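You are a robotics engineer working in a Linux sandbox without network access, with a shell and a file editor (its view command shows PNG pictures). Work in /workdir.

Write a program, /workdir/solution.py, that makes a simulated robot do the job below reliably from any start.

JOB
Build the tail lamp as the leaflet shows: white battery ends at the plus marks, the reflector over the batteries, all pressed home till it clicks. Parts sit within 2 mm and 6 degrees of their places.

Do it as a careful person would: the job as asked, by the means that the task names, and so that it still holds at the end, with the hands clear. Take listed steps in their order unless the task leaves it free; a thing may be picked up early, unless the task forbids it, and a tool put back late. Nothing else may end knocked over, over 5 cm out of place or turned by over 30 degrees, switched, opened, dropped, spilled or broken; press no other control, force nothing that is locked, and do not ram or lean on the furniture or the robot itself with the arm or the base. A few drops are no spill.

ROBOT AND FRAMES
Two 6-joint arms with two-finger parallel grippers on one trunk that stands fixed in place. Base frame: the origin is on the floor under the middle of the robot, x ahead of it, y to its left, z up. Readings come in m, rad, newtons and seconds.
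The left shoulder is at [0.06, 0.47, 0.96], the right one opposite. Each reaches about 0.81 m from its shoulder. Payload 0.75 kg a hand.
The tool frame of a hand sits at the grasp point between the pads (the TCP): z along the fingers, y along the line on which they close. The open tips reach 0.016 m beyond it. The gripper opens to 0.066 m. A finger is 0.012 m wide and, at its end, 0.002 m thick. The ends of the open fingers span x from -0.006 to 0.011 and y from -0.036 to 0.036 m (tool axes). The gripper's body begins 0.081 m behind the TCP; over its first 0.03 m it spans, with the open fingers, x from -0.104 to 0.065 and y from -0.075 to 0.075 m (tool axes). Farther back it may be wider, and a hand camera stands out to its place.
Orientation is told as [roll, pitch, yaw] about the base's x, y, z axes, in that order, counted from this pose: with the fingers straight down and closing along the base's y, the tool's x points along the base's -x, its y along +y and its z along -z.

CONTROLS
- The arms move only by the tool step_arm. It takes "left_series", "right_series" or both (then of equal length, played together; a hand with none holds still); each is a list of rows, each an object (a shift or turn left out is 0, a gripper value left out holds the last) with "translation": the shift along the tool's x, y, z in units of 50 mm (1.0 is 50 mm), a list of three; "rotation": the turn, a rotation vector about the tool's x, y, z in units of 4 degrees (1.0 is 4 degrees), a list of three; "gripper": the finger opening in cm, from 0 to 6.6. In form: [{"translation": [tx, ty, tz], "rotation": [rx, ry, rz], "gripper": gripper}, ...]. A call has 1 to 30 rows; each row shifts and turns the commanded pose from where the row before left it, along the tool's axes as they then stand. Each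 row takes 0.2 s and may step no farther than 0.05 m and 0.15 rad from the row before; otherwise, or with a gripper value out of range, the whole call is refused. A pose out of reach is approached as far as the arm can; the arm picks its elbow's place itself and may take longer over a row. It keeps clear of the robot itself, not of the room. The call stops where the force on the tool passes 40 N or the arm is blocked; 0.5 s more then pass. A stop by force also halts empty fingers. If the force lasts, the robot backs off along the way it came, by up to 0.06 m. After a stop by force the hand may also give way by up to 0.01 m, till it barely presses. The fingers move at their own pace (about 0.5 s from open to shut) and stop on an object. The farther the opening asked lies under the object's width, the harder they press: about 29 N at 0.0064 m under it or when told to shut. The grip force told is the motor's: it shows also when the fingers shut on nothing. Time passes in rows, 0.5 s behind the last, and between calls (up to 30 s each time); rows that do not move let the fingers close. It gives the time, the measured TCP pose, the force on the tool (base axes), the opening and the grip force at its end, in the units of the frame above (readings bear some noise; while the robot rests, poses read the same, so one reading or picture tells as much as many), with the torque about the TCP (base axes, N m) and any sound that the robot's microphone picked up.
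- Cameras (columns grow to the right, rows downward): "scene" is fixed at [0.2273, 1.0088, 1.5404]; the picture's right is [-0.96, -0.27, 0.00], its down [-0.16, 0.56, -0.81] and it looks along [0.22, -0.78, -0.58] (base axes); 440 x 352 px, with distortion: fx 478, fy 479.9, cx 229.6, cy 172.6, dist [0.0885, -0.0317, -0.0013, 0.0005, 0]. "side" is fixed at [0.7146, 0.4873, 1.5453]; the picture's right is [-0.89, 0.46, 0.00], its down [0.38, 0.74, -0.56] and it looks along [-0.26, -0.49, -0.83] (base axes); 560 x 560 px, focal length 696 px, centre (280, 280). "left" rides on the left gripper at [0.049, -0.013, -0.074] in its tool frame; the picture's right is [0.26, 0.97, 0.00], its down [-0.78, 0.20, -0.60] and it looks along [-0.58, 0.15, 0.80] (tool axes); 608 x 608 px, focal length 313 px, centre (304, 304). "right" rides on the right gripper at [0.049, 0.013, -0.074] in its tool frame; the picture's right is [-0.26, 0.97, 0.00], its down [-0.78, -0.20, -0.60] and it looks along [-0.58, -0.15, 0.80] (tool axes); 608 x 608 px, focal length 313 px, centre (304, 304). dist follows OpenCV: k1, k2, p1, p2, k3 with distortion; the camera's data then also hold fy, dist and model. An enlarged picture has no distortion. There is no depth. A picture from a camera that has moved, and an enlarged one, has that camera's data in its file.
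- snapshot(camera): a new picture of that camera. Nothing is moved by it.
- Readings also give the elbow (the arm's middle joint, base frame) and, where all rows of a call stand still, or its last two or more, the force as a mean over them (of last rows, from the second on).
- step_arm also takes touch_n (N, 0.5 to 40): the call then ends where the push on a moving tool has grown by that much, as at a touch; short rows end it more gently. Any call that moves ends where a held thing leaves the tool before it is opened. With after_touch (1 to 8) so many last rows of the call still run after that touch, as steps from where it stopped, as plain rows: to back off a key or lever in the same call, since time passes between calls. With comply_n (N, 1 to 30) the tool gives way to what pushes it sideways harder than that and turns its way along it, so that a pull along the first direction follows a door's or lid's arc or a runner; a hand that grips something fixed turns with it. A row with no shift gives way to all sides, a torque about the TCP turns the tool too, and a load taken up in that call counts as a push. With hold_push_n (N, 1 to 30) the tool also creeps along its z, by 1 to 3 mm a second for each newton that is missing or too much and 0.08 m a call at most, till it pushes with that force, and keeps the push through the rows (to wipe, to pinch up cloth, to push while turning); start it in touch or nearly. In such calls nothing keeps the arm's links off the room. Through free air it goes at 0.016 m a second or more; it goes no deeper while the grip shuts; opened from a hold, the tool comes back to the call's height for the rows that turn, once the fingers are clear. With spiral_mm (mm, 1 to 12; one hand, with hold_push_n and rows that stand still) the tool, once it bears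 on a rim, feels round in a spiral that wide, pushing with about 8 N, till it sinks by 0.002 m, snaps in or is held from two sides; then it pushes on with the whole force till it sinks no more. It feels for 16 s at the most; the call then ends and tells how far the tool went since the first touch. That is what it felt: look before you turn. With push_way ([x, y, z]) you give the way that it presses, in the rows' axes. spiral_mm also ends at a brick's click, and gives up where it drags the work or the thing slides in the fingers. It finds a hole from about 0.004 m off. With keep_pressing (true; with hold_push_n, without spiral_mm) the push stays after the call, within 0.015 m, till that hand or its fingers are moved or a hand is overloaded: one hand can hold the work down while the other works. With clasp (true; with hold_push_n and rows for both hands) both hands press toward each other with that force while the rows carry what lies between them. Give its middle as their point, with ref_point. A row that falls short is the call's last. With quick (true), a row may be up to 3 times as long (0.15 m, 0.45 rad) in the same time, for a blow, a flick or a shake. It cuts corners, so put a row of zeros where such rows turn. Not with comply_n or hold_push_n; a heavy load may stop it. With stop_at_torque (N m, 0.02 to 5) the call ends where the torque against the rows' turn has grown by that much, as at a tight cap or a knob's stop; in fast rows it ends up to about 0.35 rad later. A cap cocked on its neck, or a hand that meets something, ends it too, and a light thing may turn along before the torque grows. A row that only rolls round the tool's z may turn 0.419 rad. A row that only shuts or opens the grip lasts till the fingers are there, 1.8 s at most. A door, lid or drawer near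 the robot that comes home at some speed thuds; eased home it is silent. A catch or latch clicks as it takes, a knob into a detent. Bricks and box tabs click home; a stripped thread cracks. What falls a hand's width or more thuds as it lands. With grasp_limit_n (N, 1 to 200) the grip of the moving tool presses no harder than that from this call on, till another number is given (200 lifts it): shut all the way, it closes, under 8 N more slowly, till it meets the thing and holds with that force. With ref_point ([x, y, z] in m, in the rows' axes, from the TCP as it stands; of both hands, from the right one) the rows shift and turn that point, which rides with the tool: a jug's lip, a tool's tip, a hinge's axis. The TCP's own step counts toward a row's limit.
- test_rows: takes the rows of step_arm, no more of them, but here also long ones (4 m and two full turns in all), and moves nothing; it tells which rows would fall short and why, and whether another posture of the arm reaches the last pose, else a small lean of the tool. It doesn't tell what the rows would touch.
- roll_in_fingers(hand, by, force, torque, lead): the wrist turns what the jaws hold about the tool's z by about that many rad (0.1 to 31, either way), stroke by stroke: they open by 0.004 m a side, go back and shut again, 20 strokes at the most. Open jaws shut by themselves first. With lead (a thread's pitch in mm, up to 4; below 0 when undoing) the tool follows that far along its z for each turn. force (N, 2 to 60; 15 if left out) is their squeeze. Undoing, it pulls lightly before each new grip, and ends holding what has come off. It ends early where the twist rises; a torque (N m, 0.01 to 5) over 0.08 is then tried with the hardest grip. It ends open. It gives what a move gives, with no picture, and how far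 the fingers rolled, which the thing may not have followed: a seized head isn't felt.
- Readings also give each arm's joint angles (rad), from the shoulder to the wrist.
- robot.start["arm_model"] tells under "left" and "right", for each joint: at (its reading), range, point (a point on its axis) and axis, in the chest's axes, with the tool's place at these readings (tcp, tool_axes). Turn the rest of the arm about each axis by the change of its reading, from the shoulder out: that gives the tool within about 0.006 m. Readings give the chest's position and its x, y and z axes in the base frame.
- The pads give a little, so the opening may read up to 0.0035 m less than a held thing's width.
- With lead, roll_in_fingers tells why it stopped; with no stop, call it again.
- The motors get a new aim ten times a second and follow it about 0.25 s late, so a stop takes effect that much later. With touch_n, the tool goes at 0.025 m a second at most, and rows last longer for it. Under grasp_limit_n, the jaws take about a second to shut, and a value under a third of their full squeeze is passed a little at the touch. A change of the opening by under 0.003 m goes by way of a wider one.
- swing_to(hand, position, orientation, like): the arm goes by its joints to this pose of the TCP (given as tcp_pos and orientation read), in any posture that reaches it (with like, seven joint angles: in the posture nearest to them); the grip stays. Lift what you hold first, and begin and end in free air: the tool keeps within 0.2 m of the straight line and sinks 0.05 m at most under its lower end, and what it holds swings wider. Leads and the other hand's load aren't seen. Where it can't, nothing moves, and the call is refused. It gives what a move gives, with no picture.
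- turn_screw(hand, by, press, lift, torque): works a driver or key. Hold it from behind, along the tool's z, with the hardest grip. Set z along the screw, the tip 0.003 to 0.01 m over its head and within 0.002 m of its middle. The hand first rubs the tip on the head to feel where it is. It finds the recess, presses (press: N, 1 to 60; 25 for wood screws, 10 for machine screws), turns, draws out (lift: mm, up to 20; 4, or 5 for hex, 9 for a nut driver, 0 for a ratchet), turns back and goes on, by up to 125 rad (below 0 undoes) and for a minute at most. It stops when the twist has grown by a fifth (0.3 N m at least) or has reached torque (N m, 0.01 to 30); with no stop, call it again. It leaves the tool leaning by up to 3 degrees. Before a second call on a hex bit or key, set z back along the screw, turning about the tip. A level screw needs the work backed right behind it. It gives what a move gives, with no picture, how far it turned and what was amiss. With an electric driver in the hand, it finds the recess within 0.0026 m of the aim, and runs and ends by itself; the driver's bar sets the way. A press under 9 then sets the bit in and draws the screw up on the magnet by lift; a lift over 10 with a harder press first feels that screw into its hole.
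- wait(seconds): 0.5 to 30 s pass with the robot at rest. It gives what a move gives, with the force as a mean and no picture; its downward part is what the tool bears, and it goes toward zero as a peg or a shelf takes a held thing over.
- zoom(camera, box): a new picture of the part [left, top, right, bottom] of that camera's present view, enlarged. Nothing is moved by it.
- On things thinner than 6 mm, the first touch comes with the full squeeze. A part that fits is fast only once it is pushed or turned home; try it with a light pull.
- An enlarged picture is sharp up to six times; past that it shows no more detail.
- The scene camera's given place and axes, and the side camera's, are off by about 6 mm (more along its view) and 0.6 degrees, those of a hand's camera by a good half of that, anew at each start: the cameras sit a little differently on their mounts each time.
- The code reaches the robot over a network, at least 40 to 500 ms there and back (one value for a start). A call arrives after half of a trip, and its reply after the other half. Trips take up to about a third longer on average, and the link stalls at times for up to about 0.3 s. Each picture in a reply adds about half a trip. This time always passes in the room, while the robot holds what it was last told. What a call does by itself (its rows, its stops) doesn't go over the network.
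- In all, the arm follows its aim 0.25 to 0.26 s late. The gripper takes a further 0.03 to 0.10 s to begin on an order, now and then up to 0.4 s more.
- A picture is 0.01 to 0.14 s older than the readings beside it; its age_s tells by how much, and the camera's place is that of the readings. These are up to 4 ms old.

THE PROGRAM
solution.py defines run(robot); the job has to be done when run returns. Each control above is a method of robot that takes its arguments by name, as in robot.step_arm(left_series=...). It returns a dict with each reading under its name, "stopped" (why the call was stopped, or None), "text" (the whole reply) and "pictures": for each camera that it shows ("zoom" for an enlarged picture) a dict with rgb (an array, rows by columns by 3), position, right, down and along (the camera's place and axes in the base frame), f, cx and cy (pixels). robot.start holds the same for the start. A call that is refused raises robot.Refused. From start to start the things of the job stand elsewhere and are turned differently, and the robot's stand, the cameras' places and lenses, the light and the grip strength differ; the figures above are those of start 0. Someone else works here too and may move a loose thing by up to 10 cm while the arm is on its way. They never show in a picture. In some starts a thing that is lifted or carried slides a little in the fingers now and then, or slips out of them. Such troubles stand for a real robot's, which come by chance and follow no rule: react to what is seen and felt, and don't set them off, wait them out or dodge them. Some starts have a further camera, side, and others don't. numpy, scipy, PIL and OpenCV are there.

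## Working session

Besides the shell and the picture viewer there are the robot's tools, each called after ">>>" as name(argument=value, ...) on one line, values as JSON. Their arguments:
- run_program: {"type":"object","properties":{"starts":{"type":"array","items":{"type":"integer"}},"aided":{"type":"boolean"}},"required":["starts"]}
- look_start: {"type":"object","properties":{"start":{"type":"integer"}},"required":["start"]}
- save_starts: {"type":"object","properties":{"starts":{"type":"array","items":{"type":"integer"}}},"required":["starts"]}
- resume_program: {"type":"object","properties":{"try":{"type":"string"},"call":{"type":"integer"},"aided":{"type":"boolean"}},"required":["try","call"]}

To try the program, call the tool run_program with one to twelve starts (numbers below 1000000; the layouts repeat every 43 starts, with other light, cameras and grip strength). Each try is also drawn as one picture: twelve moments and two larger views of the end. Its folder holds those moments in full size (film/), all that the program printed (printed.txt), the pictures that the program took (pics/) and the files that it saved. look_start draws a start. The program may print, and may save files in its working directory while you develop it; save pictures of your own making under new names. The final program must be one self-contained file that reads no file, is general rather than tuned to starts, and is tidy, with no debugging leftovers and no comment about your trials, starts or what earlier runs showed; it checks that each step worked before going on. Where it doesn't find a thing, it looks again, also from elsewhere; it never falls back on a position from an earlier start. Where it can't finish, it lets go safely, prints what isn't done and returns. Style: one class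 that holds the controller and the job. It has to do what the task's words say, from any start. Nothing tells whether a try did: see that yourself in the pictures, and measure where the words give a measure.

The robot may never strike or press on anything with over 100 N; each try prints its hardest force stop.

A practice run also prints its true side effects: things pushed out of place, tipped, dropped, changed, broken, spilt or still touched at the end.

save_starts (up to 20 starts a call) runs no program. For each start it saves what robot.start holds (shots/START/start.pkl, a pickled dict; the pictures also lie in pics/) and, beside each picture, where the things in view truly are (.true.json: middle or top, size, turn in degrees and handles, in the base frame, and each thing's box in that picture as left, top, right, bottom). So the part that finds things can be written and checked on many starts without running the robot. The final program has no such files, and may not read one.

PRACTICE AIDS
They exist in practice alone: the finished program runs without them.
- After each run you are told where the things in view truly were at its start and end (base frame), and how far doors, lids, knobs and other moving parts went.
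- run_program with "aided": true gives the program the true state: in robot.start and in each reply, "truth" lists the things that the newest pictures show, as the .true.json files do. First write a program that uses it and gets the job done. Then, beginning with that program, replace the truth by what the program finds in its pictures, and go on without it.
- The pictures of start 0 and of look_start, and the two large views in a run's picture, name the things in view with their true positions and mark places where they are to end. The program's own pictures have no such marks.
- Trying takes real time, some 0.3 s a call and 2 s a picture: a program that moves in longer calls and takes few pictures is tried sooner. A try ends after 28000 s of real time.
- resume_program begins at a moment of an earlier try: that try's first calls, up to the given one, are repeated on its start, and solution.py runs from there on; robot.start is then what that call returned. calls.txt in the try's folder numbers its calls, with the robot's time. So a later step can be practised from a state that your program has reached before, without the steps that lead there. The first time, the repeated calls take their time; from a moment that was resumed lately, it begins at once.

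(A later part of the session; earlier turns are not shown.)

>>> run_program(starts=[13,14,15,17,18,19,3,9])

```text
start 13: the program ran to its end; ended at 1008 s after 452 calls; force stops 0; side effects: none; picture: runs/023_start13/film.png
truly, at the start (base frame, m): lamp base middle [0.53, -0.026, 0.749], turned -147.0 degrees; mirror block middle [0.418, 0.089, 0.745], turned -110.0 degrees; white seal middle [0.385, 0.2, 0.759], turned -117.0 degrees; green battery middle [0.319, -0.017, 0.757], turned -56.0 degrees; green battery middle [0.357, 0.008, 0.757], turned 124.0 degrees; circuit board middle [0.327, 0.269, 0.763], turned -117.0 degrees; red lens middle [0.534, -0.137, 0.753], turned 11.0 degrees; red reflector middle [0.297, 0.212, 0.761], turned -117.0 degrees; ribbed board middle [0.353, 0.217, 0.749], turned -117.0 degrees; dome nut middle [0.526, 0.383, 0.756], turned -90.0 degrees; pedal end plate middle [0.576, 0.415, 0.759], turned -90.0 degrees; amber reflector middle [0.63, 0.383, 0.78], turned 0.0 degrees; dome nut middle [0.526, 0.447, 0.756], turned -90.0 degrees; ribbed board middle [0.338, -0.004, 0.748], turned -56.0 degrees; peg board middle [0.608, 0.415, 0.752], turned -90.0 degrees; amber reflector middle [0.63, 0.447, 0.78], turned 0.0 degrees
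truly, at the end (base frame, m): lamp base middle [0.413, -0.001, 0.749], turned 97.0 degrees; mirror block middle [0.409, 0.034, 0.759], turned -83.0 degrees; white seal middle [0.413, 0.0, 0.746], turned -83.0 degrees; green battery middle [0.403, -0.025, 0.754], turned 98.0 degrees; green battery middle [0.428, -0.022, 0.754], turned 97.0 degrees; circuit board middle [0.409, 0.028, 0.757], turned 97.0 degrees; red lens middle [0.409, -0.005, 0.764], turned 97.0 degrees; red reflector middle [0.297, 0.212, 0.761], turned -117.0 degrees; ribbed board middle [0.353, 0.217, 0.749], turned -117.0 degrees; dome nut middle [0.526, 0.383, 0.756], turned -90.0 degrees; dome nut middle [0.526, 0.447, 0.756], turned -90.0 degrees; dust cap middle [0.498, 0.57, 0.75], turned -90.0 degrees; pedal end plate middle [0.576, 0.415, 0.759], turned -90.0 degrees; peg board middle [0.608, 0.415, 0.752], turned -90.0 degrees; amber reflector middle [0.63, 0.383, 0.78], turned 0.0 degrees; amber reflector middle [0.63, 0.447, 0.78], turned 0.0 degrees
      tip [422.  -17.2 773.4] F [ 1.   2.5 -0.7]
 369      shove ((0, np.float64(2.7091744850456028)), (0, np.float64(20.7091744850456)), (0, np.float64(14.709174485045603))) tip moved [-0.3 13.8 -0.2] F [ 1.   2.5 -0.7]
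 370   LIE lens swept [-2.9  3.4  3.1 -3.9 -1.7  0.3] tip [-9.4  3.8 35.6] 0.58 0.27 (425 -7 737.8 95°)
 371       tip [419.4 -18.7 774.9] F [-0.2  0.1 -0.1]
 371      shove ((0, np.float64(-7.7488078362054855)), (0, np.float64(10.251192163794515)), (0, np.float64(4.2511921637945145))) tip moved [-1.2  2.8  1.5] F [-0.2  0.1 -0.1]
 372   LIE lens swept [-3.2  3.4  3.3 -3.9 -1.7  0.2] tip [-10.2   4.1  37.1] 0.58 0.29 (422 -8 737.8 95°)
 373       tip [423.1 -19.2 774.9] F [ 6.2  5.9 -0.1]
 373      shove ((0, np.float64(10.082760425970712)), (0, np.float64(-7.9172395740292885)), (0, np.float64(-1.917239574029289))) tip moved [-0.9 -3.7  0. ] F [ 6.2  5.9 -0.1]
 374   LIE lens swept [-3.2  3.5  3.4 -4.  -1.7  0.2] tip [-11.6  -4.2  37.1] 0.62 0.29 (417 -8 737.8 99°)
 375       tip [419.  -20.4 776.3] F [3.4 4.7 0. ]
 375      shove ((0, np.float64(18.529975759094146)), (0, np.float64(0.5299757590941461)), (0, np.float64(6.529975759094146))) tip moved [-0.5  4.3  1.3] F [3.4 4.7 0. ]
 376   LIE lens swept [-3.1  3.4  3.3 -4.  -1.7  0.3] tip [-11.7  -4.   38.5] 0.62 0.32 (414 -9 737.7 97°)
 377       tip [415.2 -21.4 779.4] F [-1.  -1.4  0.5]
 377      shove ((0, np.float64(18.276889282870272)), (0, np.float64(0.2768892828702718)), (0, np.float64(6.276889282870272))) tip moved [-0.5  3.9  3.2] F [-1.  -1.4  0.5]
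 378   LIE lens swept [-3.2  3.4  3.3 -4.  -1.7  0.3] tip [-12.1  -3.3  41.6] 0.63 0.31 (411 -10 737.8 95°)
 378  RESULT lens L down False steps 5
 379    grip 0.0 -> 0.0
 380       tip [413.3 -22.3 797.2] F [ 0.4 -0.2 -4.4]
Trouble: the lens is not in the fingers.
 382    grip 30.0 -> 30.0
 383       tip [412.1 -23.9 825.3] F [-0.4  0.1 -4.9]
 383 MOVE lens right x0 yaw180 lean8 heel0 w58 from (408 -13 748.4 96°) to None clock 867.5
 385   sight base far False 0.14/1095[-5.6 -0.5  6.6 -1.3 -2.   0.1] 0.02/1550[-0.5  3.3  1.2 -0.3  1.2 -2.8] (411 -10 737.8 95°)
 387   sight base far False 0.20/1285[-4.8  0.6  3.6 -1.2  0.1 -0.3] 0.03/1069[-8.1 -0.  -2.   0.3  0.6  0. ] (411 -10 737.8 95°)
Trouble: the base is not where it was.
 389    grip 74.3 -> 66.3
 390       tip [411.3 -12.6 885.6] F [-0.4  0.3 -4.7]
 451 SURVEY baseNone table 738.0 clock 1003.7
Giving up: not found: base.
Not done: lens, reflector.
 452 END clock 1008.4

start 14: the program ran to its end; ended at 1519 s after 563 calls; force stops 0; side effects: none; picture: runs/023_start14/film.png
truly, at the start (base frame, m): lamp base middle [0.433, -0.043, 0.749], turned 106.0 degrees; mirror block middle [0.48, 0.059, 0.745], turned -132.0 degrees; white seal middle [0.422, 0.214, 0.759], turned -81.0 degrees; green battery middle [0.298, -0.104, 0.757], turned -86.0 degrees; green battery middle [0.343, -0.101, 0.757], turned 94.0 degrees; circuit board middle [0.334, 0.234, 0.763], turned -81.0 degrees; red lens middle [0.329, 0.026, 0.753], turned 95.0 degrees; red reflector middle [0.344, 0.171, 0.761], turned -81.0 degrees; ribbed board middle [0.387, 0.208, 0.749], turned -81.0 degrees; dome nut middle [0.526, 0.383, 0.756], turned -90.0 degrees; ribbed board middle [0.32, -0.103, 0.748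], turned -86.0 degrees; amber reflector middle [0.63, 0.383, 0.78], turned 0.0 degrees; dome nut middle [0.526, 0.447, 0.756], turned -90.0 degrees; pedal end plate middle [0.576, 0.415, 0.759], turned -90.0 degrees; peg board middle [0.608, 0.415, 0.752], turned -90.0 degrees; amber reflector middle [0.63, 0.447, 0.78], turned 0.0 degrees
truly, at the end (base frame, m): lamp base middle [0.408, 0.337, 0.749], turned 160.0 degrees; mirror block middle [0.375, 0.349, 0.759], turned -20.0 degrees; white seal middle [0.407, 0.337, 0.746], turned -20.0 degrees; green battery middle [0.434, 0.342, 0.754], turned 161.0 degrees; green battery middle [0.425, 0.318, 0.755], turned 162.0 degrees; circuit board middle [0.38, 0.347, 0.757], turned 160.0 degrees; red lens middle [0.236, 0.059, 0.753], turned 108.0 degrees; red reflector middle [0.344, 0.171, 0.761], turned -81.0 degrees; ribbed board middle [0.318, -0.103, 0.748], turned -86.0 degrees; dust cap middle [0.498, 0.57, 0.75], turned -90.0 degrees; dome nut middle [0.526, 0.447, 0.756], turned -90.0 degrees
me False 15 [ -76.6  341.6 -173.2   20.1  -21.5   11.5] q3 1.64
 475   sight lens near False 0.00/0[-2.1 -0.2 -0.7 -0.3 -0.2 -0.2] (229 60 739.2 109°)
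Trouble: the lens can't be made out from close by.
 477    grip 71.8 -> 63.8
 478       tip [ 597.7  253.3 1011.8] F [-9.4  5.3 -3.4]
 478 MOVE lens left x18 yaw0 lean16 heel0 w58 from (229 60 739.2 109°) to None clock 1200.6
 480   sight base far True 0.50/1470[-0.6 -0.   0.2  0.9  0.1  0. ] 0.38/1518[-0.1 -1.2 -0.1  1.3 -1.  -3.7] (399 341 738.9 161°)
 482   sight lens far True 0.59/711[-0.5 -0.9  0.5  0.1  0.5  0.1] 0.59/711[ 7.6  2.1  0.5 -0.   0.5  4.1] (230 60 739.2 109°)
 495    home False 12 [ -33.5  -15.5 -180.8   -0.8  -11.9    5.6] q3 2.12
 496   sight lens near True 0.61/623[-0.1 -0.  -0.6  0.1 -0.3  0. ] (230 60 738.7 109°)
 506    home False 10 [ -80.6  -22.4 -203.5   -1.   -11.8    7.3] q3 2.21
 509       tip [163.9 145.  832.6] F [-0.7  1.2  9. ]
 512       tip [167.4 158.5 831.9] F [-3.4 16.8 22.6]
Trouble: the fingers didn't get round the lens.
 514    grip 72.0 -> 64.0
 515       tip [ 179.8  179.4 1087.5] F [ 0.6  4.2 -4.6]
 515 MOVE lens left x0 yaw0 lean-16 heel0 w58 from (230 60 738.7 109°) to None clock 1377.4
 517   sight base far True 0.53/1507[ 0.5  0.3  0.1  0.1 -0.2 -0. ] 0.53/1508[ 1.2  1.4  0.1  0.5 -0.2 -3.7] (398 341 738.6 161°)
 519   sight lens far True 0.55/611[ 0.1  0.9 -0.5 -0.   0.3 -0.2] 0.55/611[ 8.1  4.  -0.5  0.   0.4  3.8] (229 60 738.3 109°)
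 538    home False 18 [-405.3  379.9 -498.1   21.4  -30.8  -20.8] q3 0.23
 539   sight lens near False 0.00/0[-2.1 -0.2 -0.7 -0.3 -0.2 -0.2] (229 60 738.3 109°)
Trouble: the lens can't be made out from close by.
 541    grip 72.0 -> 64.0
 542       tip [ 451.2  569.1 1273.5] F [  0.2  -1.9 -15.5]
 542 MOVE lens left x0 yaw0 lean24 heel0 w58 from (229 60 738.3 109°) to None clock 1455.5
 545   sight base far False 0.00/0[-5.6 -0.5 -1.9 -0.5 -0.4 -0.5] 0.07/163[-0.8 -0.9  0.5  0.1 -0.2 -0.3] (398 341 738.5 161°)
 549   sight base far True 0.64/184[ 0.5 -0.5  0.2 -0.2  0.8 -0.1] 0.01/538[ 1.3 -3.6 -1.9  0.3 -0.1  2.2] (398 341 738.9 161°)
 552   sight lens far False 0.00/0[-5.6 -0.5 -1.9 -0.5 -0.4 -0.5] (229 60 738.5 109°)
 555   sight lens far False 0.00/0[-5.6 -0.5 -1.9 -0.5 -0.4 -0.5] (229 60 738.5 109°)
Trouble: the lens is not where it was.
 560    grip 72.0 -> 64.0
 561       tip [-206.9   29.2 1019.6] F [ 4.9  4.4 -1. ]
Giving up: the lens could not be fitted.
Not done: lens, reflector.
 563 END clock 1518.9

start 15: the program ran to its end; ended at 1095 s after 449 calls; force stops 1, the hardest at 40 N; side effects: none; picture: runs/023_start15/film.png
truly, at the start (base frame, m): lamp base middle [0.293, -0.008, 0.749], turned -94.0 degrees; mirror block middle [0.203, 0.148, 0.745], turned -122.0 degrees; white seal middle [0.429, 0.146, 0.759], turned -88.0 degrees; green battery middle [0.291, -0.128, 0.757], turned -109.0 degrees; green battery middle [0.334, -0.143, 0.757], turned 71.0 degrees; circuit board middle [0.344, 0.177, 0.763], turned -88.0 degrees; red lens middle [0.457, -0.048, 0.753], turned -122.0 degrees; red reflector middle [0.346, 0.113, 0.761], turned -88.0 degrees; ribbed board middle [0.393, 0.145, 0.749], turned -88.0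 degrees; ribbed board middle [0.313, -0.136, 0.748], turned -109.0 degrees; dome nut middle [0.476, 0.333, 0.756], turned -90.0 degrees; amber reflector middle [0.58, 0.333, 0.78], turned 0.0 degrees; pedal end plate middle [0.526, 0.365, 0.759], turned -90.0 degrees; dome nut middle [0.476, 0.397, 0.756], turned -90.0 degrees; leaflet middle [0.686, 0.06, 0.873], turned -100.0 degrees; peg board middle [0.558, 0.365, 0.752], turned -90.0 degrees
truly, at the end (base frame, m): lamp base middle [0.257, -0.104, 0.749], turned -101.0 degrees; mirror block middle [0.203, 0.148, 0.745], turned -122.0 degrees; white seal middle [0.431, 0.145, 0.759], turned -89.0 degrees; green battery middle [0.249, -0.079, 0.754], turned -101.0 degrees; green battery middle [0.275, -0.084, 0.754], turned -101.0 degrees; circuit board middle [0.251, -0.132, 0.757], turned -101.0 degrees; red lens middle [0.341, -0.065, 0.753], turned -120.0 degrees; red reflector middle [0.348, 0.113, 0.761], turned -89.0 degrees; ribbed board middle [0.329, -0.172, 0.748], turned -101.0 degrees; dust cap middle [0.448, 0.52, 0.75], turned -90.0 degrees; dome nut middle [0.476, 0.397, 0.756], turned -90.0 degrees; dome nut middle [0.476, 0.333, 0.756], turned -90.0 degrees; pedal end plate middle [0.526, 0.365, 0.759], turned -90.0 degrees; ribbed board middle [0.395, 0.144, 0.749], turned -89.0 degrees; leaflet middle [0.686, 0.06, 0.873], turned -100.0 degrees; peg board middle [0.558, 0.365, 0.752], turned -90.0 degrees
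37.5 -101°)0.91
 350   cand base 0.49/1517 0.30/1532 0.23/1441 0.15/1376 0.10/1440 0.14/1522 | (274 -104 739.7 -101°)1.21
 354 SURVEY base(273 -103 739.4 -101°) table 739.3 clock 801.0
 354 MOVE mirror block right x0 yaw0 lean24 heel0 w37 from (207 145 738.9 -122°) to None clock 801.0
 356   sight base far True 0.51/1493[ 0.2  1.8  1.2  0.6 -0.1 -0.4] 0.51/1493[5.1 2.1 1.2 0.5 0.  4.1] (273 -103 740.3 -101°)
 358   sight mirror block far True 0.54/140[-1.4 -0.1 -0.8  0.1  0.1  0.1] 0.18/180[-4.8 -1.9  4.7 -0.8 -1.  -0.6] (208 147 738.5 -121°)
 371    home False 12 [ -97.  -358.9    4.4    6.7   19.9  -68.4] q3 0.71
 372   sight mirror block near True 0.45/195[ 0.4 -0.8  2.4 -0.1  0.  -0.1] (207 147 739.4 -122°)
 373    grip 51.0 -> 50.4
 383    home False 10 [-165.2 -207.3  -14.1    8.    13.   -46.2] q3 1.73
 388       tip [226.5  -5.6 769.6] F [ 4.7  8.2 -4. ]
Trouble: the fingers didn't get round the mirror block.
 390    grip 58.9 -> 58.3
 392       tip [426.6 -87.9 860.8] F [-3.7 -3.4  0.3]
 392 MOVE mirror block left x0 yaw180 lean32 heel0 w37 from (207 147 739.4 58°) to None clock 949.6
 397   sight base far False 0.19/1129[ 2.7 -4.5 -1.4  0.   0.  -0.3] 0.19/1293[ 0.9  2.2 -4.   2.8 -0.8 -4.6] (272 -102 740.1 -101°)
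 400   sight base far False 0.20/747[ 1.8 -4.  -0.9  0.4  0.1  0.6] 0.10/884[ 2.7 -4.2 -0.5  1.2  0.5 -1. ] (272 -102 740.1 -101°)
Trouble: the base is not where it was.
 403    grip 73.7 -> 65.7
 404       tip [221.2 194.1 774.8] F [ 4.  -4.9 -4.2]
 408   cand base 0.23/1139 0.16/1215 0.11/1175 0.08/1301 | 
 412   cand base 0.17/1294 0.16/1234 0.15/1225 0.09/1281 | 
 423   cand base 0.55/1387 0.33/1315 | (262 -102 738.4 -101°)0.96
 427   cand base 0.54/1497 0.20/1439 | (262 -104 738.5 -101°)1.00
 427 SURVEY base(262 -103 739.1 -101°) table 739.6 clock 1021.5
 427 MOVE mirror block left x0 yaw90 lean8 heel0 w22 from (207 147 739.4 58°) to (201 -9 739.6 0°) clock 1021.5
 432   sight mirror block far True 0.63/241[ 0.4  1.5 -0.1  0.1  0.2  0.3] 0.63/241[ 0.7 -0.1 -0.1 -0.1  0.1 -1.3] (206 148 739.3 59°)
 443    home False 10 [-260.7   55.4  -82.3   83.5   77.8 -108.5] q3 1.42
 444   sight mirror block near False 0.00/0[-2.1 -0.2 -0.7 -0.3 -0.2 -0.2] (206 148 739.3 59°)
Trouble: the mirror block can't be made out from close by.
 446    grip 73.7 -> 65.7
 447       tip [366.7 349.  880.7] F [ 5.9 -6.  -4.8]
Giving up: the mirror block could not be fitted.
Not done: mirror block, seal, lens, reflector.
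 449 END clock 1095.1

start 17: the program ran to its end; ended at 1201 s after 535 calls; force stops 0; side effects: none; picture: runs/023_start17/film.png
truly, at the start (base frame, m): lamp base middle [0.487, 0.059, 0.749], turned -116.0 degrees; mirror block middle [0.276, 0.029, 0.745], turned 38.0 degrees; white seal middle [0.363, 0.185, 0.759], turned -93.0 degrees; green battery middle [0.297, -0.095, 0.757], turned -71.0 degrees; green battery middle [0.34, -0.08, 0.757], turned 109.0 degrees; circuit board middle [0.281, 0.223, 0.763], turned -93.0 degrees; red lens middle [0.5, -0.122, 0.753], turned -67.0 degrees; red reflector middle [0.278, 0.159, 0.761], turned -93.0 degrees; ribbed board middle [0.327, 0.187, 0.749], turned -93.0 degrees; ribbed board middle [0.319, -0.088, 0.748], turned -71.0 degrees; dome nut middle [0.526, 0.383, 0.756], turned -90.0 degrees; dome nut middle [0.526, 0.447, 0.756], turned -90.0 degrees; pedal end plate middle [0.576, 0.415, 0.759], turned -90.0 degrees; amber reflector middle [0.63, 0.383, 0.78], turned 0.0 degrees; peg board middle [0.608, 0.415, 0.752], turned -90.0 degrees; amber reflector middle [0.63, 0.447, 0.78], turned 0.0 degrees
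truly, at the end (base frame, m): lamp base middle [0.381, 0.016, 0.749], turned -121.0 degrees; mirror block middle [0.363, -0.014, 0.759], turned 59.0 degrees; white seal middle [0.381, 0.016, 0.746], turned 59.0 degrees; green battery middle [0.382, 0.042, 0.754], turned -122.0 degrees; green battery middle [0.404, 0.029, 0.754], turned -121.0 degrees; circuit board middle [0.366, -0.009, 0.757], turned -121.0 degrees; red lens middle [0.382, 0.011, 0.764], turned -121.0 degrees; red reflector middle [0.278, 0.159, 0.761], turned -93.0 degrees; ribbed board middle [0.327, 0.187, 0.749], turned -93.0 degrees; dome nut middle [0.526, 0.383, 0.756], turned -90.0 degrees; dome nut middle [0.526, 0.447, 0.756], turned -90.0 degrees; dust cap middle [0.498, 0.57, 0.75], turned -90.0 degrees; pedal end plate middle [0.576, 0.415, 0.759], turned -90.0 degrees; ribbed board middle [0.318, -0.088, 0.748], turned -70.0 degrees; peg board middle [0.608, 0.415, 0.752], turned -90.0 degrees; amber reflector middle [0.63, 0.383, 0.78], turned 0.0 degrees
 tip [363.8  29.1 773.3] F [-3.4 -5.2  0.1]
 451      shove ((0, np.float64(15.134408505271463)), (0, np.float64(-2.8655914947285366)), (0, np.float64(3.1344085052714634))) tip moved [-0.6  1.6  0.3] F [-3.4 -5.2  0.1]
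 452   LIE lens swept [ 3.9  3.2  3.1 -3.7  1.8 -0.6] tip [ 2.5 -1.  36.9] 0.58 0.38 (366 31 736.4 -122°)
 453       tip [372.2  25.8 773.9] F [2.  3.4 0. ]
 453      shove ((0, np.float64(-3.1118535094445336)), (0, np.float64(14.888146490555467)), (0, np.float64(8.888146490555467))) tip moved [-1.7  8.9  0.6] F [2.  3.4 0. ]
 454   LIE lens swept [ 3.6  3.2  2.8 -3.6  1.8 -0.5] tip [ 0.4  7.7 37.4] 0.59 0.43 (366 30 736.5 -122°)
 455       tip [372.7  25.  773.6] F [-4.7 -6.1  0.4]
 455      shove ((0, np.float64(-11.79666799120577)), (0, np.float64(6.20333200879423)), (0, np.float64(0.20333200879422986))) tip moved [ 0.5  0.8 -0.3] F [-4.7 -6.1  0.4]
 456   LIE lens swept [ 3.7  3.2  2.9 -3.6  1.8 -0.5] tip [ 1.2  8.8 37.1] 0.59 0.43 (366 31 736.5 -122°)
 457       tip [372.8  24.9 773.9] F [-3.2 -6.7  0.4]
 457      shove ((0, np.float64(-12.906290179278516)), (0, np.float64(5.093709820721484)), (0, np.float64(-0.9062901792785163))) tip moved [-0.   0.2  0.3] F [-3.2 -6.7  0.4]
 458   LIE lens swept [ 3.7  3.2  2.8 -3.6  1.8 -0.6] tip [ 1.2  9.  37.4] 0.59 0.44 (366 31 736.5 -122°)
 459       tip [372.2  25.5 773.7] F [-0.8 -3.4  0. ]
 459      shove ((0, np.float64(-13.060403529498654)), (0, np.float64(4.939596470501346)), (0, np.float64(-1.0604035294986538))) tip moved [-0.2 -0.9 -0.2] F [-0.8 -3.4  0. ]
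 460   LIE lens swept [ 3.6  3.2  2.8 -3.6  1.8 -0.5] tip [ 1.1  8.  37.2] 0.58 0.43 (366 31 736.5 -122°)
 460  RESULT lens L down False steps 5
 461    grip 0.0 -> 0.0
 462       tip [368.6  24.5 790.3] F [-0.3 -1.3 -4.4]
Trouble: the lens is not in the fingers.
 464    grip 30.0 -> 30.0
 465       tip [366.   22.5 814.4] F [-0.6 -0.6 -4.2]
 465 MOVE lens left x0 yaw180 lean-0 heel0 w58 from (367 26 746.6 -122°) to None clock 1060.7
 469   sight base far False 0.08/1663[ 0.1  4.5 -2.  -0.3 -0.5  1.1] 0.18/1492[-1.  -2.1  0.5  3.2 -0.1 -0.4] (366 31 736.5 -122°)
 471   sight base far False 0.08/1677[ 0.1  5.7 -3.3 -0.  -0.5  1.7] 0.16/1525[-3.6 -5.2  1.3  0.1 -0.2 -0.3] (366 31 736.5 -122°)
Trouble: the base is not where it was.
 473    grip 71.8 -> 63.8
 474       tip [368.2  31.5 884.6] F [-1.   0.2 -4.4]
 534 SURVEY baseNone table 736.8 clock 1197.0
Giving up: not found: base.
Not done: lens, reflector.
 535 END clock 1201.4

start 18: the program ran to its end; ended at 1333 s after 623 calls; force stops 0; side effects: none; picture: runs/023_start18/film.png
truly, at the start (base frame, m): lamp base middle [0.514, 0.043, 0.749], turned 143.0 degrees; mirror block middle [0.254, -0.218, 0.745], turned -55.0 degrees; white seal middle [0.37, 0.022, 0.759], turned -96.0 degrees; green battery middle [0.329, -0.185, 0.757], turned -106.0 degrees; green battery middle [0.372, -0.198, 0.757], turned 74.0 degrees; circuit board middle [0.289, 0.064, 0.763], turned -96.0 degrees; red lens middle [0.486, -0.181, 0.753], turned 179.0 degrees; red reflector middle [0.283, 0.0, 0.761], turned -96.0 degrees; ribbed board middle [0.334, 0.026, 0.749], turned -96.0 degrees; ribbed board middle [0.351, -0.192, 0.748], turned -106.0 degrees; dome nut middle [0.526, 0.283, 0.756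], turned -90.0 degrees; dome nut middle [0.526, 0.347, 0.756], turned -90.0 degrees; pedal end plate middle [0.576, 0.315, 0.759], turned -90.0 degrees; amber reflector middle [0.63, 0.283, 0.78], turned 0.0 degrees; leaflet middle [0.711, -0.025, 0.873], turned -94.0 degrees; peg board middle [0.608, 0.315, 0.752], turned -90.0 degrees
truly, at the end (base frame, m): lamp base middle [0.265, -0.093, 0.749], turned 82.0 degrees; mirror block middle [0.254, -0.218, 0.745], turned -55.0 degrees; white seal middle [0.37, 0.022, 0.759], turned -96.0 degrees; green battery middle [0.274, -0.117, 0.754], turned 83.0 degrees; green battery middle [0.249, -0.113, 0.755], turned 82.0 degrees; circuit board middle [0.272, -0.065, 0.755], turned 78.0 degrees; red lens middle [0.486, -0.181, 0.753], turned 179.0 degrees; red reflector middle [0.283, 0.001, 0.761], turned -96.0 degrees; ribbed board middle [0.351, -0.193, 0.748], turned -106.0 degrees; dust cap middle [0.498, 0.47, 0.75], turned -90.0 degrees; dome nut middle [0.526, 0.347, 0.756], turned -90.0 degrees; dome nut middle [0.526, 0.283, 0.756], turned -90.0 degrees; pedal end plate middle [0.576, 0.315, 0.759], turned -90.0 degrees; amber reflector middle [0.63, 0.347, 0.78], turned 0.0 degrees; peg board middle [0.608, 0.315, 0.752], turned -90.0 degrees; amber reflector middle [0.63, 0.283, 0.78], turned 0.0 degrees
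ip [264.6 -63.8 889.3] F [ 1.7  3.3 -2.5]
 524   cand circuit board 0.45/394 | (266 -63 758.2 78°)0.85
 537   cand circuit board 0.32/366 0.26/358 0.24/394 0.32/368 0.26/358 0.25/396 | 
 541   cand circuit board 0.29/398 0.31/403 | 
 545   cand circuit board 0.22/396 0.24/403 | 
 545 SURVEY circuit board(266 -63 755.9 77°) table 737.8 clock 1176.1
 545 MOVE circuit board right x0 yaw90 lean-0 heel0 w38 from (266 -63 755.9 77°) to None clock 1176.1
 547   sight base far False 0.28/1206[-0.4 -0.1  0.1 -0.4 -0.  -0.2] 0.09/1220[ 0.4 -1.7 -1.6 -1.4 -1.3 -2. ] (260 -92 738.4 82°)
 549   sight base far True 0.32/1280[-0.  -0.2  0.2 -0.4 -0.2 -0.2] 0.10/1358[ 1.1 -1.  -1.8 -1.5 -2.2 -3.1] (260 -92 738.5 82°)
 551   sight circuit board far False 0.28/368[-1.8 -0.1  0.  -1.4 -0.8  3. ] 0.30/355[-1.8  1.3  2.1 -1.9  2.9  4.8] (266 -63 755.8 77°)
 553   sight circuit board far False 0.30/356[-2.  -0.2  1.6 -2.9 -0.3  2.2] 0.32/356[-0.   0.3  1.6 -4.1 -0.2  4.1] (266 -63 755.8 77°)
Trouble: the circuit board is not where it was.
 555    grip 73.9 -> 65.9
 556       tip [266.5 -61.3 892.4] F [ 0.1  0.2 -4.3]
 572   cand circuit board 0.31/374 0.20/401 0.26/395 0.31/374 0.25/404 0.31/396 | 
 576   cand circuit board 0.26/396 0.29/437 | 
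 580   cand circuit board 0.27/437 0.25/437 | 
 588   cand circuit board 0.25/440 0.23/437 0.29/370 0.25/428 0.26/398 0.33/367 | (253 -125 743.7 -8°)0.73
 592   cand circuit board 0.23/437 0.25/437 | 
 596   cand circuit board 0.22/403 0.27/437 | 
 600   cand circuit board 0.29/403 0.28/437 | 
 607   cand circuit board 0.22/393 0.55/399 0.23/393 0.52/401 | (265 -62 757.8 78°)0.98 (265 -61 757.6 170°)0.93
 613 SURVEY circuit board(266 -61 756.1 78°) table 737.6 clock 1302.2
 613 MOVE circuit board left x0 yaw0 lean8 heel0 w38 from (266 -61 756.1 78°) to None clock 1302.2
 615   sight base far True 0.36/1290[-0.1  0.2  0.7  0.3  0.   0.1] 0.14/1276[ 2.2 -0.2 -0.3 -2.1 -4.3 -3.7] (260 -92 738.7 82°)
 617   sight circuit board far False 0.22/393[-1.6 -2.   2.  -0.   1.2 -0.1] 0.22/402[ 0.2 -2.1  1.8 -1.7 -0.1  3. ] (266 -62 756.0 78°)
 619   sight circuit board far False 0.30/357[-2.5 -1.5  1.  -0.1  1.7 -0.1] 0.31/357[-1.1  0.8  0.6 -0.4  2.5  3. ] (266 -62 756.0 78°)
Trouble: the circuit board is not where it was.
 621    grip 74.0 -> 66.0
 622       tip [265.9 -61.9 885.9] F [-0.1  1.5 -4.8]
Giving up: the circuit board could not be fitted.
Not done: circuit board, mirror block, seal, lens, reflector.
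 623 END clock 1332.9

start 19: the program ran to its end; ended at 919 s after 423 calls; force stops 0; side effects: none; picture: runs/023_start19/film.png
truly, at the start (base frame, m): lamp base middle [0.529, -0.056, 0.749], turned 0.0 degrees; mirror block middle [0.519, 0.064, 0.745], turned 7.0 degrees; white seal middle [0.426, 0.108, 0.759], turned -83.0 degrees; green battery middle [0.374, -0.08, 0.757], turned -110.0 degrees; green battery middle [0.417, -0.095, 0.757], turned 70.0 degrees; circuit board middle [0.338, 0.131, 0.763], turned -83.0 degrees; red lens middle [0.517, -0.177, 0.753], turned 113.0 degrees; red reflector middle [0.346, 0.067, 0.761], turned -83.0 degrees; ribbed board middle [0.395, -0.087, 0.748], turned -110.0 degrees; ribbed board middle [0.39, 0.103, 0.749], turned -83.0 degrees
truly, at the end (base frame, m): lamp base middle [0.412, 0.271, 0.749], turned -133.0 degrees; mirror block middle [0.388, 0.246, 0.759], turned 48.0 degrees; white seal middle [0.412, 0.271, 0.746], turned -133.0 degrees; green battery middle [0.418, 0.297, 0.755], turned -133.0 degrees; green battery middle [0.437, 0.279, 0.755], turned -133.0 degrees; circuit board middle [0.392, 0.25, 0.757], turned -132.0 degrees; red lens middle [0.411, 0.275, 0.764], turned -135.0 degrees; red reflector middle [0.346, 0.068, 0.761], turned -83.0 degrees; dust cap middle [0.548, 0.47, 0.75], turned -90.0 degrees; dome nut middle [0.576, 0.347, 0.756], turned -90.0 degrees; ribbed board middle [0.39, 0.103, 0.749], turned -83.0 degrees; dome nut middle [0.576, 0.283, 0.756], turned -90.0 degrees; ribbed board middle [0.395, -0.087, 0.748], turned -110.0 degrees; pedal end plate middle [0.626, 0.315, 0.759], turned -90.0 degrees
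47343971295328)), (np.float64(1.606469168278224), np.float64(-18.047343971295327)), (np.float64(-1.393530831721776), np.float64(-12.047343971295328))) tip moved [ -0.7 -12.4   4.9] F [-2.1  1.   0.9]
 340   LIE lens swept [-0.9 -2.1  3.5  3.7 -1.4 -1.8] tip [17.7 -1.9 43. ] 0.59 0.24 (409 270 740.8 -132°)
 341       tip [391.4 262.3 786.3] F [-0.9  1.3  0.2]
 341      shove ((np.float64(-5.392859400422566), np.float64(0.13036738787738766)), (np.float64(-0.39285940042256584), np.float64(6.130367387877388)), (np.float64(-5.392859400422566), np.float64(-3.8696326121226123)), (np.float64(1.6071405995774342), np.float64(-11.869632612122611)), (np.float64(-1.3928594004225658), np.float64(-5.869632612122612))) tip moved [-0.5 -5.9  2.6] F [-0.9  1.3  0.2]
 342   LIE lens swept [-1.  -2.2  3.4  3.6 -1.4 -1.8] tip [17.4 -6.7 45.6] 0.61 0.27 (408 271 740.8 -132°)
 343       tip [390.5 263.5 787.3] F [ 0.5 -0.4 -1.2]
 343      shove ((np.float64(-5.345806928020625), np.float64(4.690676116475315)), (np.float64(-0.3458069280206253), np.float64(10.690676116475315)), (np.float64(-5.345806928020625), np.float64(0.690676116475315)), (np.float64(1.6541930719793747), np.float64(-7.309323883524685)), (np.float64(-1.3458069280206253), np.float64(-1.309323883524685))) tip moved [-0.3 -1.5  1. ] F [ 0.5 -0.4 -1.2]
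 344   LIE lens swept [-1.  -2.2  3.4  3.6 -1.4 -1.8] tip [16.9 -8.  46.7] 0.61 0.27 (408 271 740.7 -132°)
 344  RESULT lens Q down False steps 5
 345    grip 0.0 -> 0.0
 346       tip [392.3 261.5 808.3] F [ 0.4  0.3 -4.4]
Trouble: the lens is not in the fingers.
 348    grip 30.0 -> 29.9
 349       tip [391.9 260.9 837.8] F [-0.9  0.6 -5.8]
 349 MOVE lens left x0 yaw0 lean-0 heel0 w58 from (407 273 751.4 -134°) to None clock 763.5
 351   sight base far False 0.17/1519[ 1.8  3.6  0.2  2.7  0.3 -0.4] 0.03/1518[-5.8 -3.3 -0.2 -0.3 -0.8 -0.7] (408 271 740.7 -132°)
 353   sight base far False 0.22/1677[ 1.7  3.7 -0.1  3.8  0.9 -0.4] 0.04/1789[ 2.3 -4.6 -3.7  0.3  0.6  2.2] (408 271 740.7 -132°)
Trouble: the base is not where it was.
 355    grip 73.9 -> 65.9
 356       tip [408.6 270.4 889.1] F [-0.5 -0.4 -4.3]
 363   cand base 0.10/1410 0.09/1443 | 
 386   cand base 0.10/1585 0.08/1668 | 
 389   cand base 0.08/1507 0.05/1628 | 
 396   cand base 0.12/1278 0.12/1251 | 
 419   cand base 0.12/1281 0.12/1334 | 
 422   cand base 0.08/1294 0.11/1388 | 
 422 SURVEY baseNone table 741.2 clock 910.9
Giving up: not found: base.
Not done: lens, reflector.
 423 END clock 918.7

start 3: the program ran to its end; ended at 758 s after 347 calls; force stops 0; side effects: none; picture: runs/023_start3/film.png
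truly, at the start (base frame, m): lamp base middle [0.514, -0.001, 0.749], turned -126.0 degrees; mirror block middle [0.264, -0.202, 0.745], turned -172.0 degrees; white seal middle [0.37, 0.046, 0.759], turned -110.0 degrees; green battery middle [0.355, -0.23, 0.757], turned -94.0 degrees; green battery middle [0.4, -0.233, 0.757], turned 86.0 degrees; circuit board middle [0.302, 0.107, 0.763], turned -110.0 degrees; red lens middle [0.494, -0.223, 0.753], turned -108.0 degrees; red reflector middle [0.281, 0.046, 0.761], turned -110.0 degrees; ribbed board middle [0.377, -0.231, 0.748], turned -94.0 degrees; ribbed board middle [0.336, 0.058, 0.749], turned -110.0 degrees; dome nut middle [0.526, 0.283, 0.756], turned -90.0 degrees; leaflet middle [0.723, -0.023, 0.873], turned -96.0 degrees; dome nut middle [0.526, 0.347, 0.756], turned -90.0 degrees; pedal end plate middle [0.576, 0.315, 0.759], turned -90.0 degrees; amber reflector middle [0.63, 0.283, 0.78], turned 0.0 degrees
truly, at the end (base frame, m): lamp base middle [0.274, -0.08, 0.749], turned 158.0 degrees; mirror block middle [0.242, -0.067, 0.759], turned 159.0 degrees; white seal middle [0.274, -0.081, 0.746], turned -22.0 degrees; green battery middle [0.29, -0.101, 0.754], turned 159.0 degrees; green battery middle [0.3, -0.077, 0.755], turned 158.0 degrees; circuit board middle [0.247, -0.07, 0.757], turned 158.0 degrees; red lens middle [0.274, -0.08, 0.761], turned 158.0 degrees; red reflector middle [0.298, -0.09, 0.775], turned -22.0 degrees; ribbed board middle [0.379, -0.231, 0.748], turned -94.0 degrees; dust cap middle [0.498, 0.47, 0.75], turned -90.0 degrees; dome nut middle [0.526, 0.347, 0.756], turned -90.0 degrees; dome nut middle [0.526, 0.283, 0.756], turned -90.0 degrees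; pedal end plate middle [0.576, 0.315, 0.759], turned -90.0 degrees; ribbed board middle [0.336, 0.058, 0.749], turned -110.0 degrees; amber reflector middle [0.63, 0.347, 0.78], turned 0.0 degrees; peg board middle [0.608, 0.315, 0.752], turned -90.0 degrees
0, np.float64(-7.481080836036652)), (0, np.float64(10.518919163963348)), (0, np.float64(4.518919163963348))) tip moved [1.2 3.7 1.3] F [ 0.  -1.9  1.1]
 305   LIE lens swept [-0.6  0.2  1.1 -0.1  0.2 -0.1] tip [-0.  -3.2 32.2] 0.62 0.55 (284 -55 740.5 160°)
 305  RESULT lens L down True steps 1
      [call 306 heard snap stopped None ]
 306    grip 0.0 -> 0.0
 307       tip [285.2 -49.4 795.4] F [ 0.  -0.9 -4.9]
Trouble: the lens is not in the fingers.
 309    grip 30.0 -> 30.0
 310       tip [284.2 -50.8 825.2] F [ 0.2  0.6 -4.1]
 310 MOVE reflector right x0 yaw90 lean-0 heel0 w52 from (281 48 757.9 71°) to None clock 673.6
 312   sight base far False 0.11/955[-0.3  0.3 -0.5  0.4  0.1  0.5] 0.16/644[ 7.   2.3 -0.1 -1.1 -0.2  5.1] (284 -55 740.5 160°)
 314   sight base far True 0.11/978[-0.7  3.2 -0.1 -0.9  0.  -0.9] 0.67/665[ 4.5  0.8 -0.5 -0.1 -0.1  9.1] (277 -76 740.0 159°)
 314 MOVE reflector right x0 yaw90 lean-0 heel0 w52 from (281 48 757.9 71°) to None clock 684.3
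 316   sight base far True 0.58/954[ 0.2  0.4  0.7  0.5  0.  -0.1] 0.58/954[ 5.8 -1.2  0.7  0.4 -0.1 -6. ] (276 -76 740.8 159°)
 318   sight reflector far True 0.66/239[ 2.   0.8  0.4  0.4 -0.2  0.1] 0.66/239[-0.8 -0.1  0.4  0.2 -0.2 -4.1] (281 51 757.4 71°)
 320    home True 1 [-1.4  0.4 -1.5  0.1  0.5  0.1] q3 0.93
 321   sight reflector near True 0.65/240[-0.1 -0.1 -0.1  0.   0.  -0.1] (281 51 757.1 71°)
 324    home True 3 [ 0.5 -0.6  1.2 -0.   0.2 -0.1] q3 0.94
 325       tip [280.7  51.6 762.5] F [ -5.  -12.4   2.8]
 327    home True 2 [ 0.2 -1.  -1.  -0.3 -0.5  0.1] q3 0.92
 328    grip 0.0 -> 51.1
 330   held 0.63/208[-0.   0.3  0.2 -0.1 -0.6  0.1] width 51.1
 332   cmp 0.62/208[-0.1  0.1  0.2  0.2  0.  -0. ] 0.51/500[-0.1  0.6  0.   0.7 -0.2  0. ] REL [ 2.7  4.3 13.   0.   0.  -0.7]
 333    home True 1 [-0.3 -1.3  0.9  0.3 -0.6  0.5] q3 1.61
 337    home True 3 [ 0.  -0.1 -0.1 -0.1  0.1 -0.1] q3 1.60
 338   cmp 0.51/603[ 0.1  0.1 -0.2 -0.2 -0.1 -0. ] REL [-0.2 -1.4  6.   0.3  0.   0.1]
 339       rel [ 0.2  0.7  2.2  0.9 -0.1 -0. ] F [-2.7 -2.5  4.5] want [ 0.  17.1  0.   0.   0.   0. ] got [-0.1  8.6 -0.3  0.4  2.7  1.3]
 340   cmp 0.51/617[-0.1  0.2  0.5  0.3  0.3  0.2] REL [ 0.2  0.7  1.6  0.7 -0.4 -0.2]
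 340   lowered [0.2 0.7 1.6]
      [call 341 heard snap stopped None ]
 341    bear 6 z 770.9 [2.8 6.7 8.1]
 344    grip 58.0 -> 57.8
 345       tip [299.9 -85.5 798.9] F [ 0.2  0.4 -5.1]
 346  FIT_IN None seated True clock 753.4
The lamp is built.
 347 END clock 758.0

start 9: the program ran to its end; ended at 871 s after 394 calls; force stops 0; side effects: none; picture: runs/023_start9/film.png
truly, at the start (base frame, m): lamp base middle [0.529, 0.061, 0.749], turned 172.0 degrees; mirror block middle [0.296, 0.125, 0.745], turned -143.0 degrees; white seal middle [0.559, 0.233, 0.759], turned -90.0 degrees; green battery middle [0.319, -0.029, 0.757], turned -111.0 degrees; green battery middle [0.361, -0.045, 0.757], turned 69.0 degrees; circuit board middle [0.475, 0.267, 0.763], turned -90.0 degrees; red lens middle [0.521, -0.052, 0.753], turned 13.0 degrees; red reflector middle [0.475, 0.203, 0.761], turned -90.0 degrees; ribbed board middle [0.34, -0.037, 0.748], turned -111.0 degrees; ribbed board middle [0.523, 0.233, 0.749], turned -90.0 degrees; dome nut middle [0.576, 0.383, 0.756], turned -90.0 degrees; pedal end plate middle [0.626, 0.415, 0.759], turned -90.0 degrees; amber reflector middle [0.68, 0.383, 0.78], turned 0.0 degrees; peg board middle [0.658, 0.415, 0.752], turned -90.0 degrees
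truly, at the end (base frame, m): lamp base middle [0.401, 0.057, 0.749], turned 63.0 degrees; mirror block middle [0.417, 0.088, 0.759], turned -118.0 degrees; white seal middle [0.402, 0.057, 0.746], turned -117.0 degrees; green battery middle [0.402, 0.031, 0.754], turned 63.0 degrees; green battery middle [0.379, 0.043, 0.754], turned 64.0 degrees; circuit board middle [0.415, 0.083, 0.757], turned 62.0 degrees; red lens middle [0.401, 0.057, 0.762], turned 63.0 degrees; red reflector middle [0.475, 0.203, 0.761], turned -90.0 degrees; dome nut middle [0.576, 0.383, 0.756], turned -90.0 degrees; ribbed board middle [0.523, 0.233, 0.749], turned -90.0 degrees; dome nut middle [0.576, 0.447, 0.756], turned -90.0 degrees; dust cap middle [0.548, 0.57, 0.75], turned -90.0 degrees; pedal end plate middle [0.626, 0.415, 0.759], turned -90.0 degrees; ribbed board middle [0.343, -0.037, 0.748], turned -110.0 degrees
at64(-2.1058090823957336), np.float64(2.781636810231171))) tip moved [-1.3  3.1 -0.2] F [ 3.5  6.7 -2.4]
 301   LIE lens swept [ 0.2 -0.1  1.3  0.4 -0.2  0.5] tip [-21.8   0.3  27.1] 0.52 0.27 (402 54 738.6 63°)
 301  RESULT lens Q down True steps 1
 302    grip 0.0 -> 57.1
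 304   held 0.48/652[-0.5 -0.2  0.1 -0.   0.  -0.2] width 57.1
 306   cmp 0.49/652[-0. -0. -0. -0.  0.  0.] 0.21/175[-0.6 -0.4  0.1  0.  -0.  -0.1] REL [ 1.7 -1.5 18.8 -0.1 -0.4 -0.1]
 306  TRIAL lens F dz [ 2.5 -0.2] way 1 nod dir [-1.   0.1] x-18 yaw180 lean16 heel0 w58
 309    home True 2 [ 0.3  0.1 -0.2  0.1 -0.1  0. ] q3 1.07
 310   cmp 0.50/652[ 0.1  0.  -0.   0.   0.  -0. ] 0.20/197[ 0.3 -0.   0.   0.  -0.  -0. ] REL [-1.9 -0.1  8.7 -0.1  0.1  0. ]
 311       rel [-3.  -0.3  4.1 -0.2  0.6  0.1] F [ -5.6 -10.7   3.2] want [ 0. 11.  0.  0.  0.  0.] got [ 0.5  9.6 -4.3 -3.5  2.3  1.2]
 311   lowered [-3.  -0.3  4.1]
 313    grip 64.0 -> 63.7
 314   LIE lens laid [-2.5 -0.3  1.4  0.5 -1.9  0.2] tip [-22.   -0.6  33.4] 0.52 0.26 (402 54 738.7 62°)
 315       tip [395.6  33.5 773.2] F [ 4.5  4.6 -0.3]
 315      shove ((0, np.float64(9.007307013753206)), (0, np.float64(-8.992692986246794)), (0, np.float64(-2.9926929862467935))) tip moved [ 1.  -3.2  1.1] F [ 4.5  4.6 -0.3]
 316   LIE lens swept [-2.5 -0.3  1.4  0.3 -1.9  0.2] tip [-21.1  -3.7  34.3] 0.52 0.26 (402 54 738.8 62°)
 317    grip 0.0 -> 47.8
 317      pinch 47.8 33.0
 318       tip [396.9  37.7 774.8] F [-6.3 -9.3 -0.8]
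 318      shove ((np.float64(7.0), 0),) tip moved [ 5.9 -0.   1.7] F [-6.3 -9.3 -0.8]
 320   LIE lens drawnF [ 1.2 -0.1  1.   0.3 -0.2  0.4] tip [-15.6  -0.1  36.4] 0.55 0.30 (405 53 738.8 62°)
 320  RESULT lens F down True steps 2
 321    grip 0.0 -> 0.0
 322       tip [398.7  41.5 798.4] F [ 2.9  4.  -4.7]
Trouble: the lens is not in the fingers.
 324    grip 30.0 -> 29.9
 325       tip [399.2  41.7 828. ] F [ 1.9  2.4 -4.3]
 325 MOVE lens left x0 yaw0 lean-0 heel0 w58 from (405 54 747.1 63°) to None clock 730.2
 328   sight base far False 0.17/1706[-7.4 -2.3  8.9 -3.2  0.6 -0. ] 0.02/1292[-4.4  4.   3.6 -0.5  0.3 -0.1] (405 53 738.8 62°)
 330   sight base far False 0.16/1716[-8.2 -2.6  6.2 -0.4 -0.1 -0.3] 0.02/1394[-3.2 -1.2 -0.3  0.3  0.1 -0.1] (405 53 738.8 62°)
Trouble: the base is not where it was.
 332    grip 71.8 -> 63.8
 333       tip [407.4  53.8 886.3] F [ 0.8 -1.1 -3.7]
 393 SURVEY baseNone table 738.7 clock 866.7
Giving up: not found: base.
Not done: lens, reflector.
 394 END clock 870.7
```

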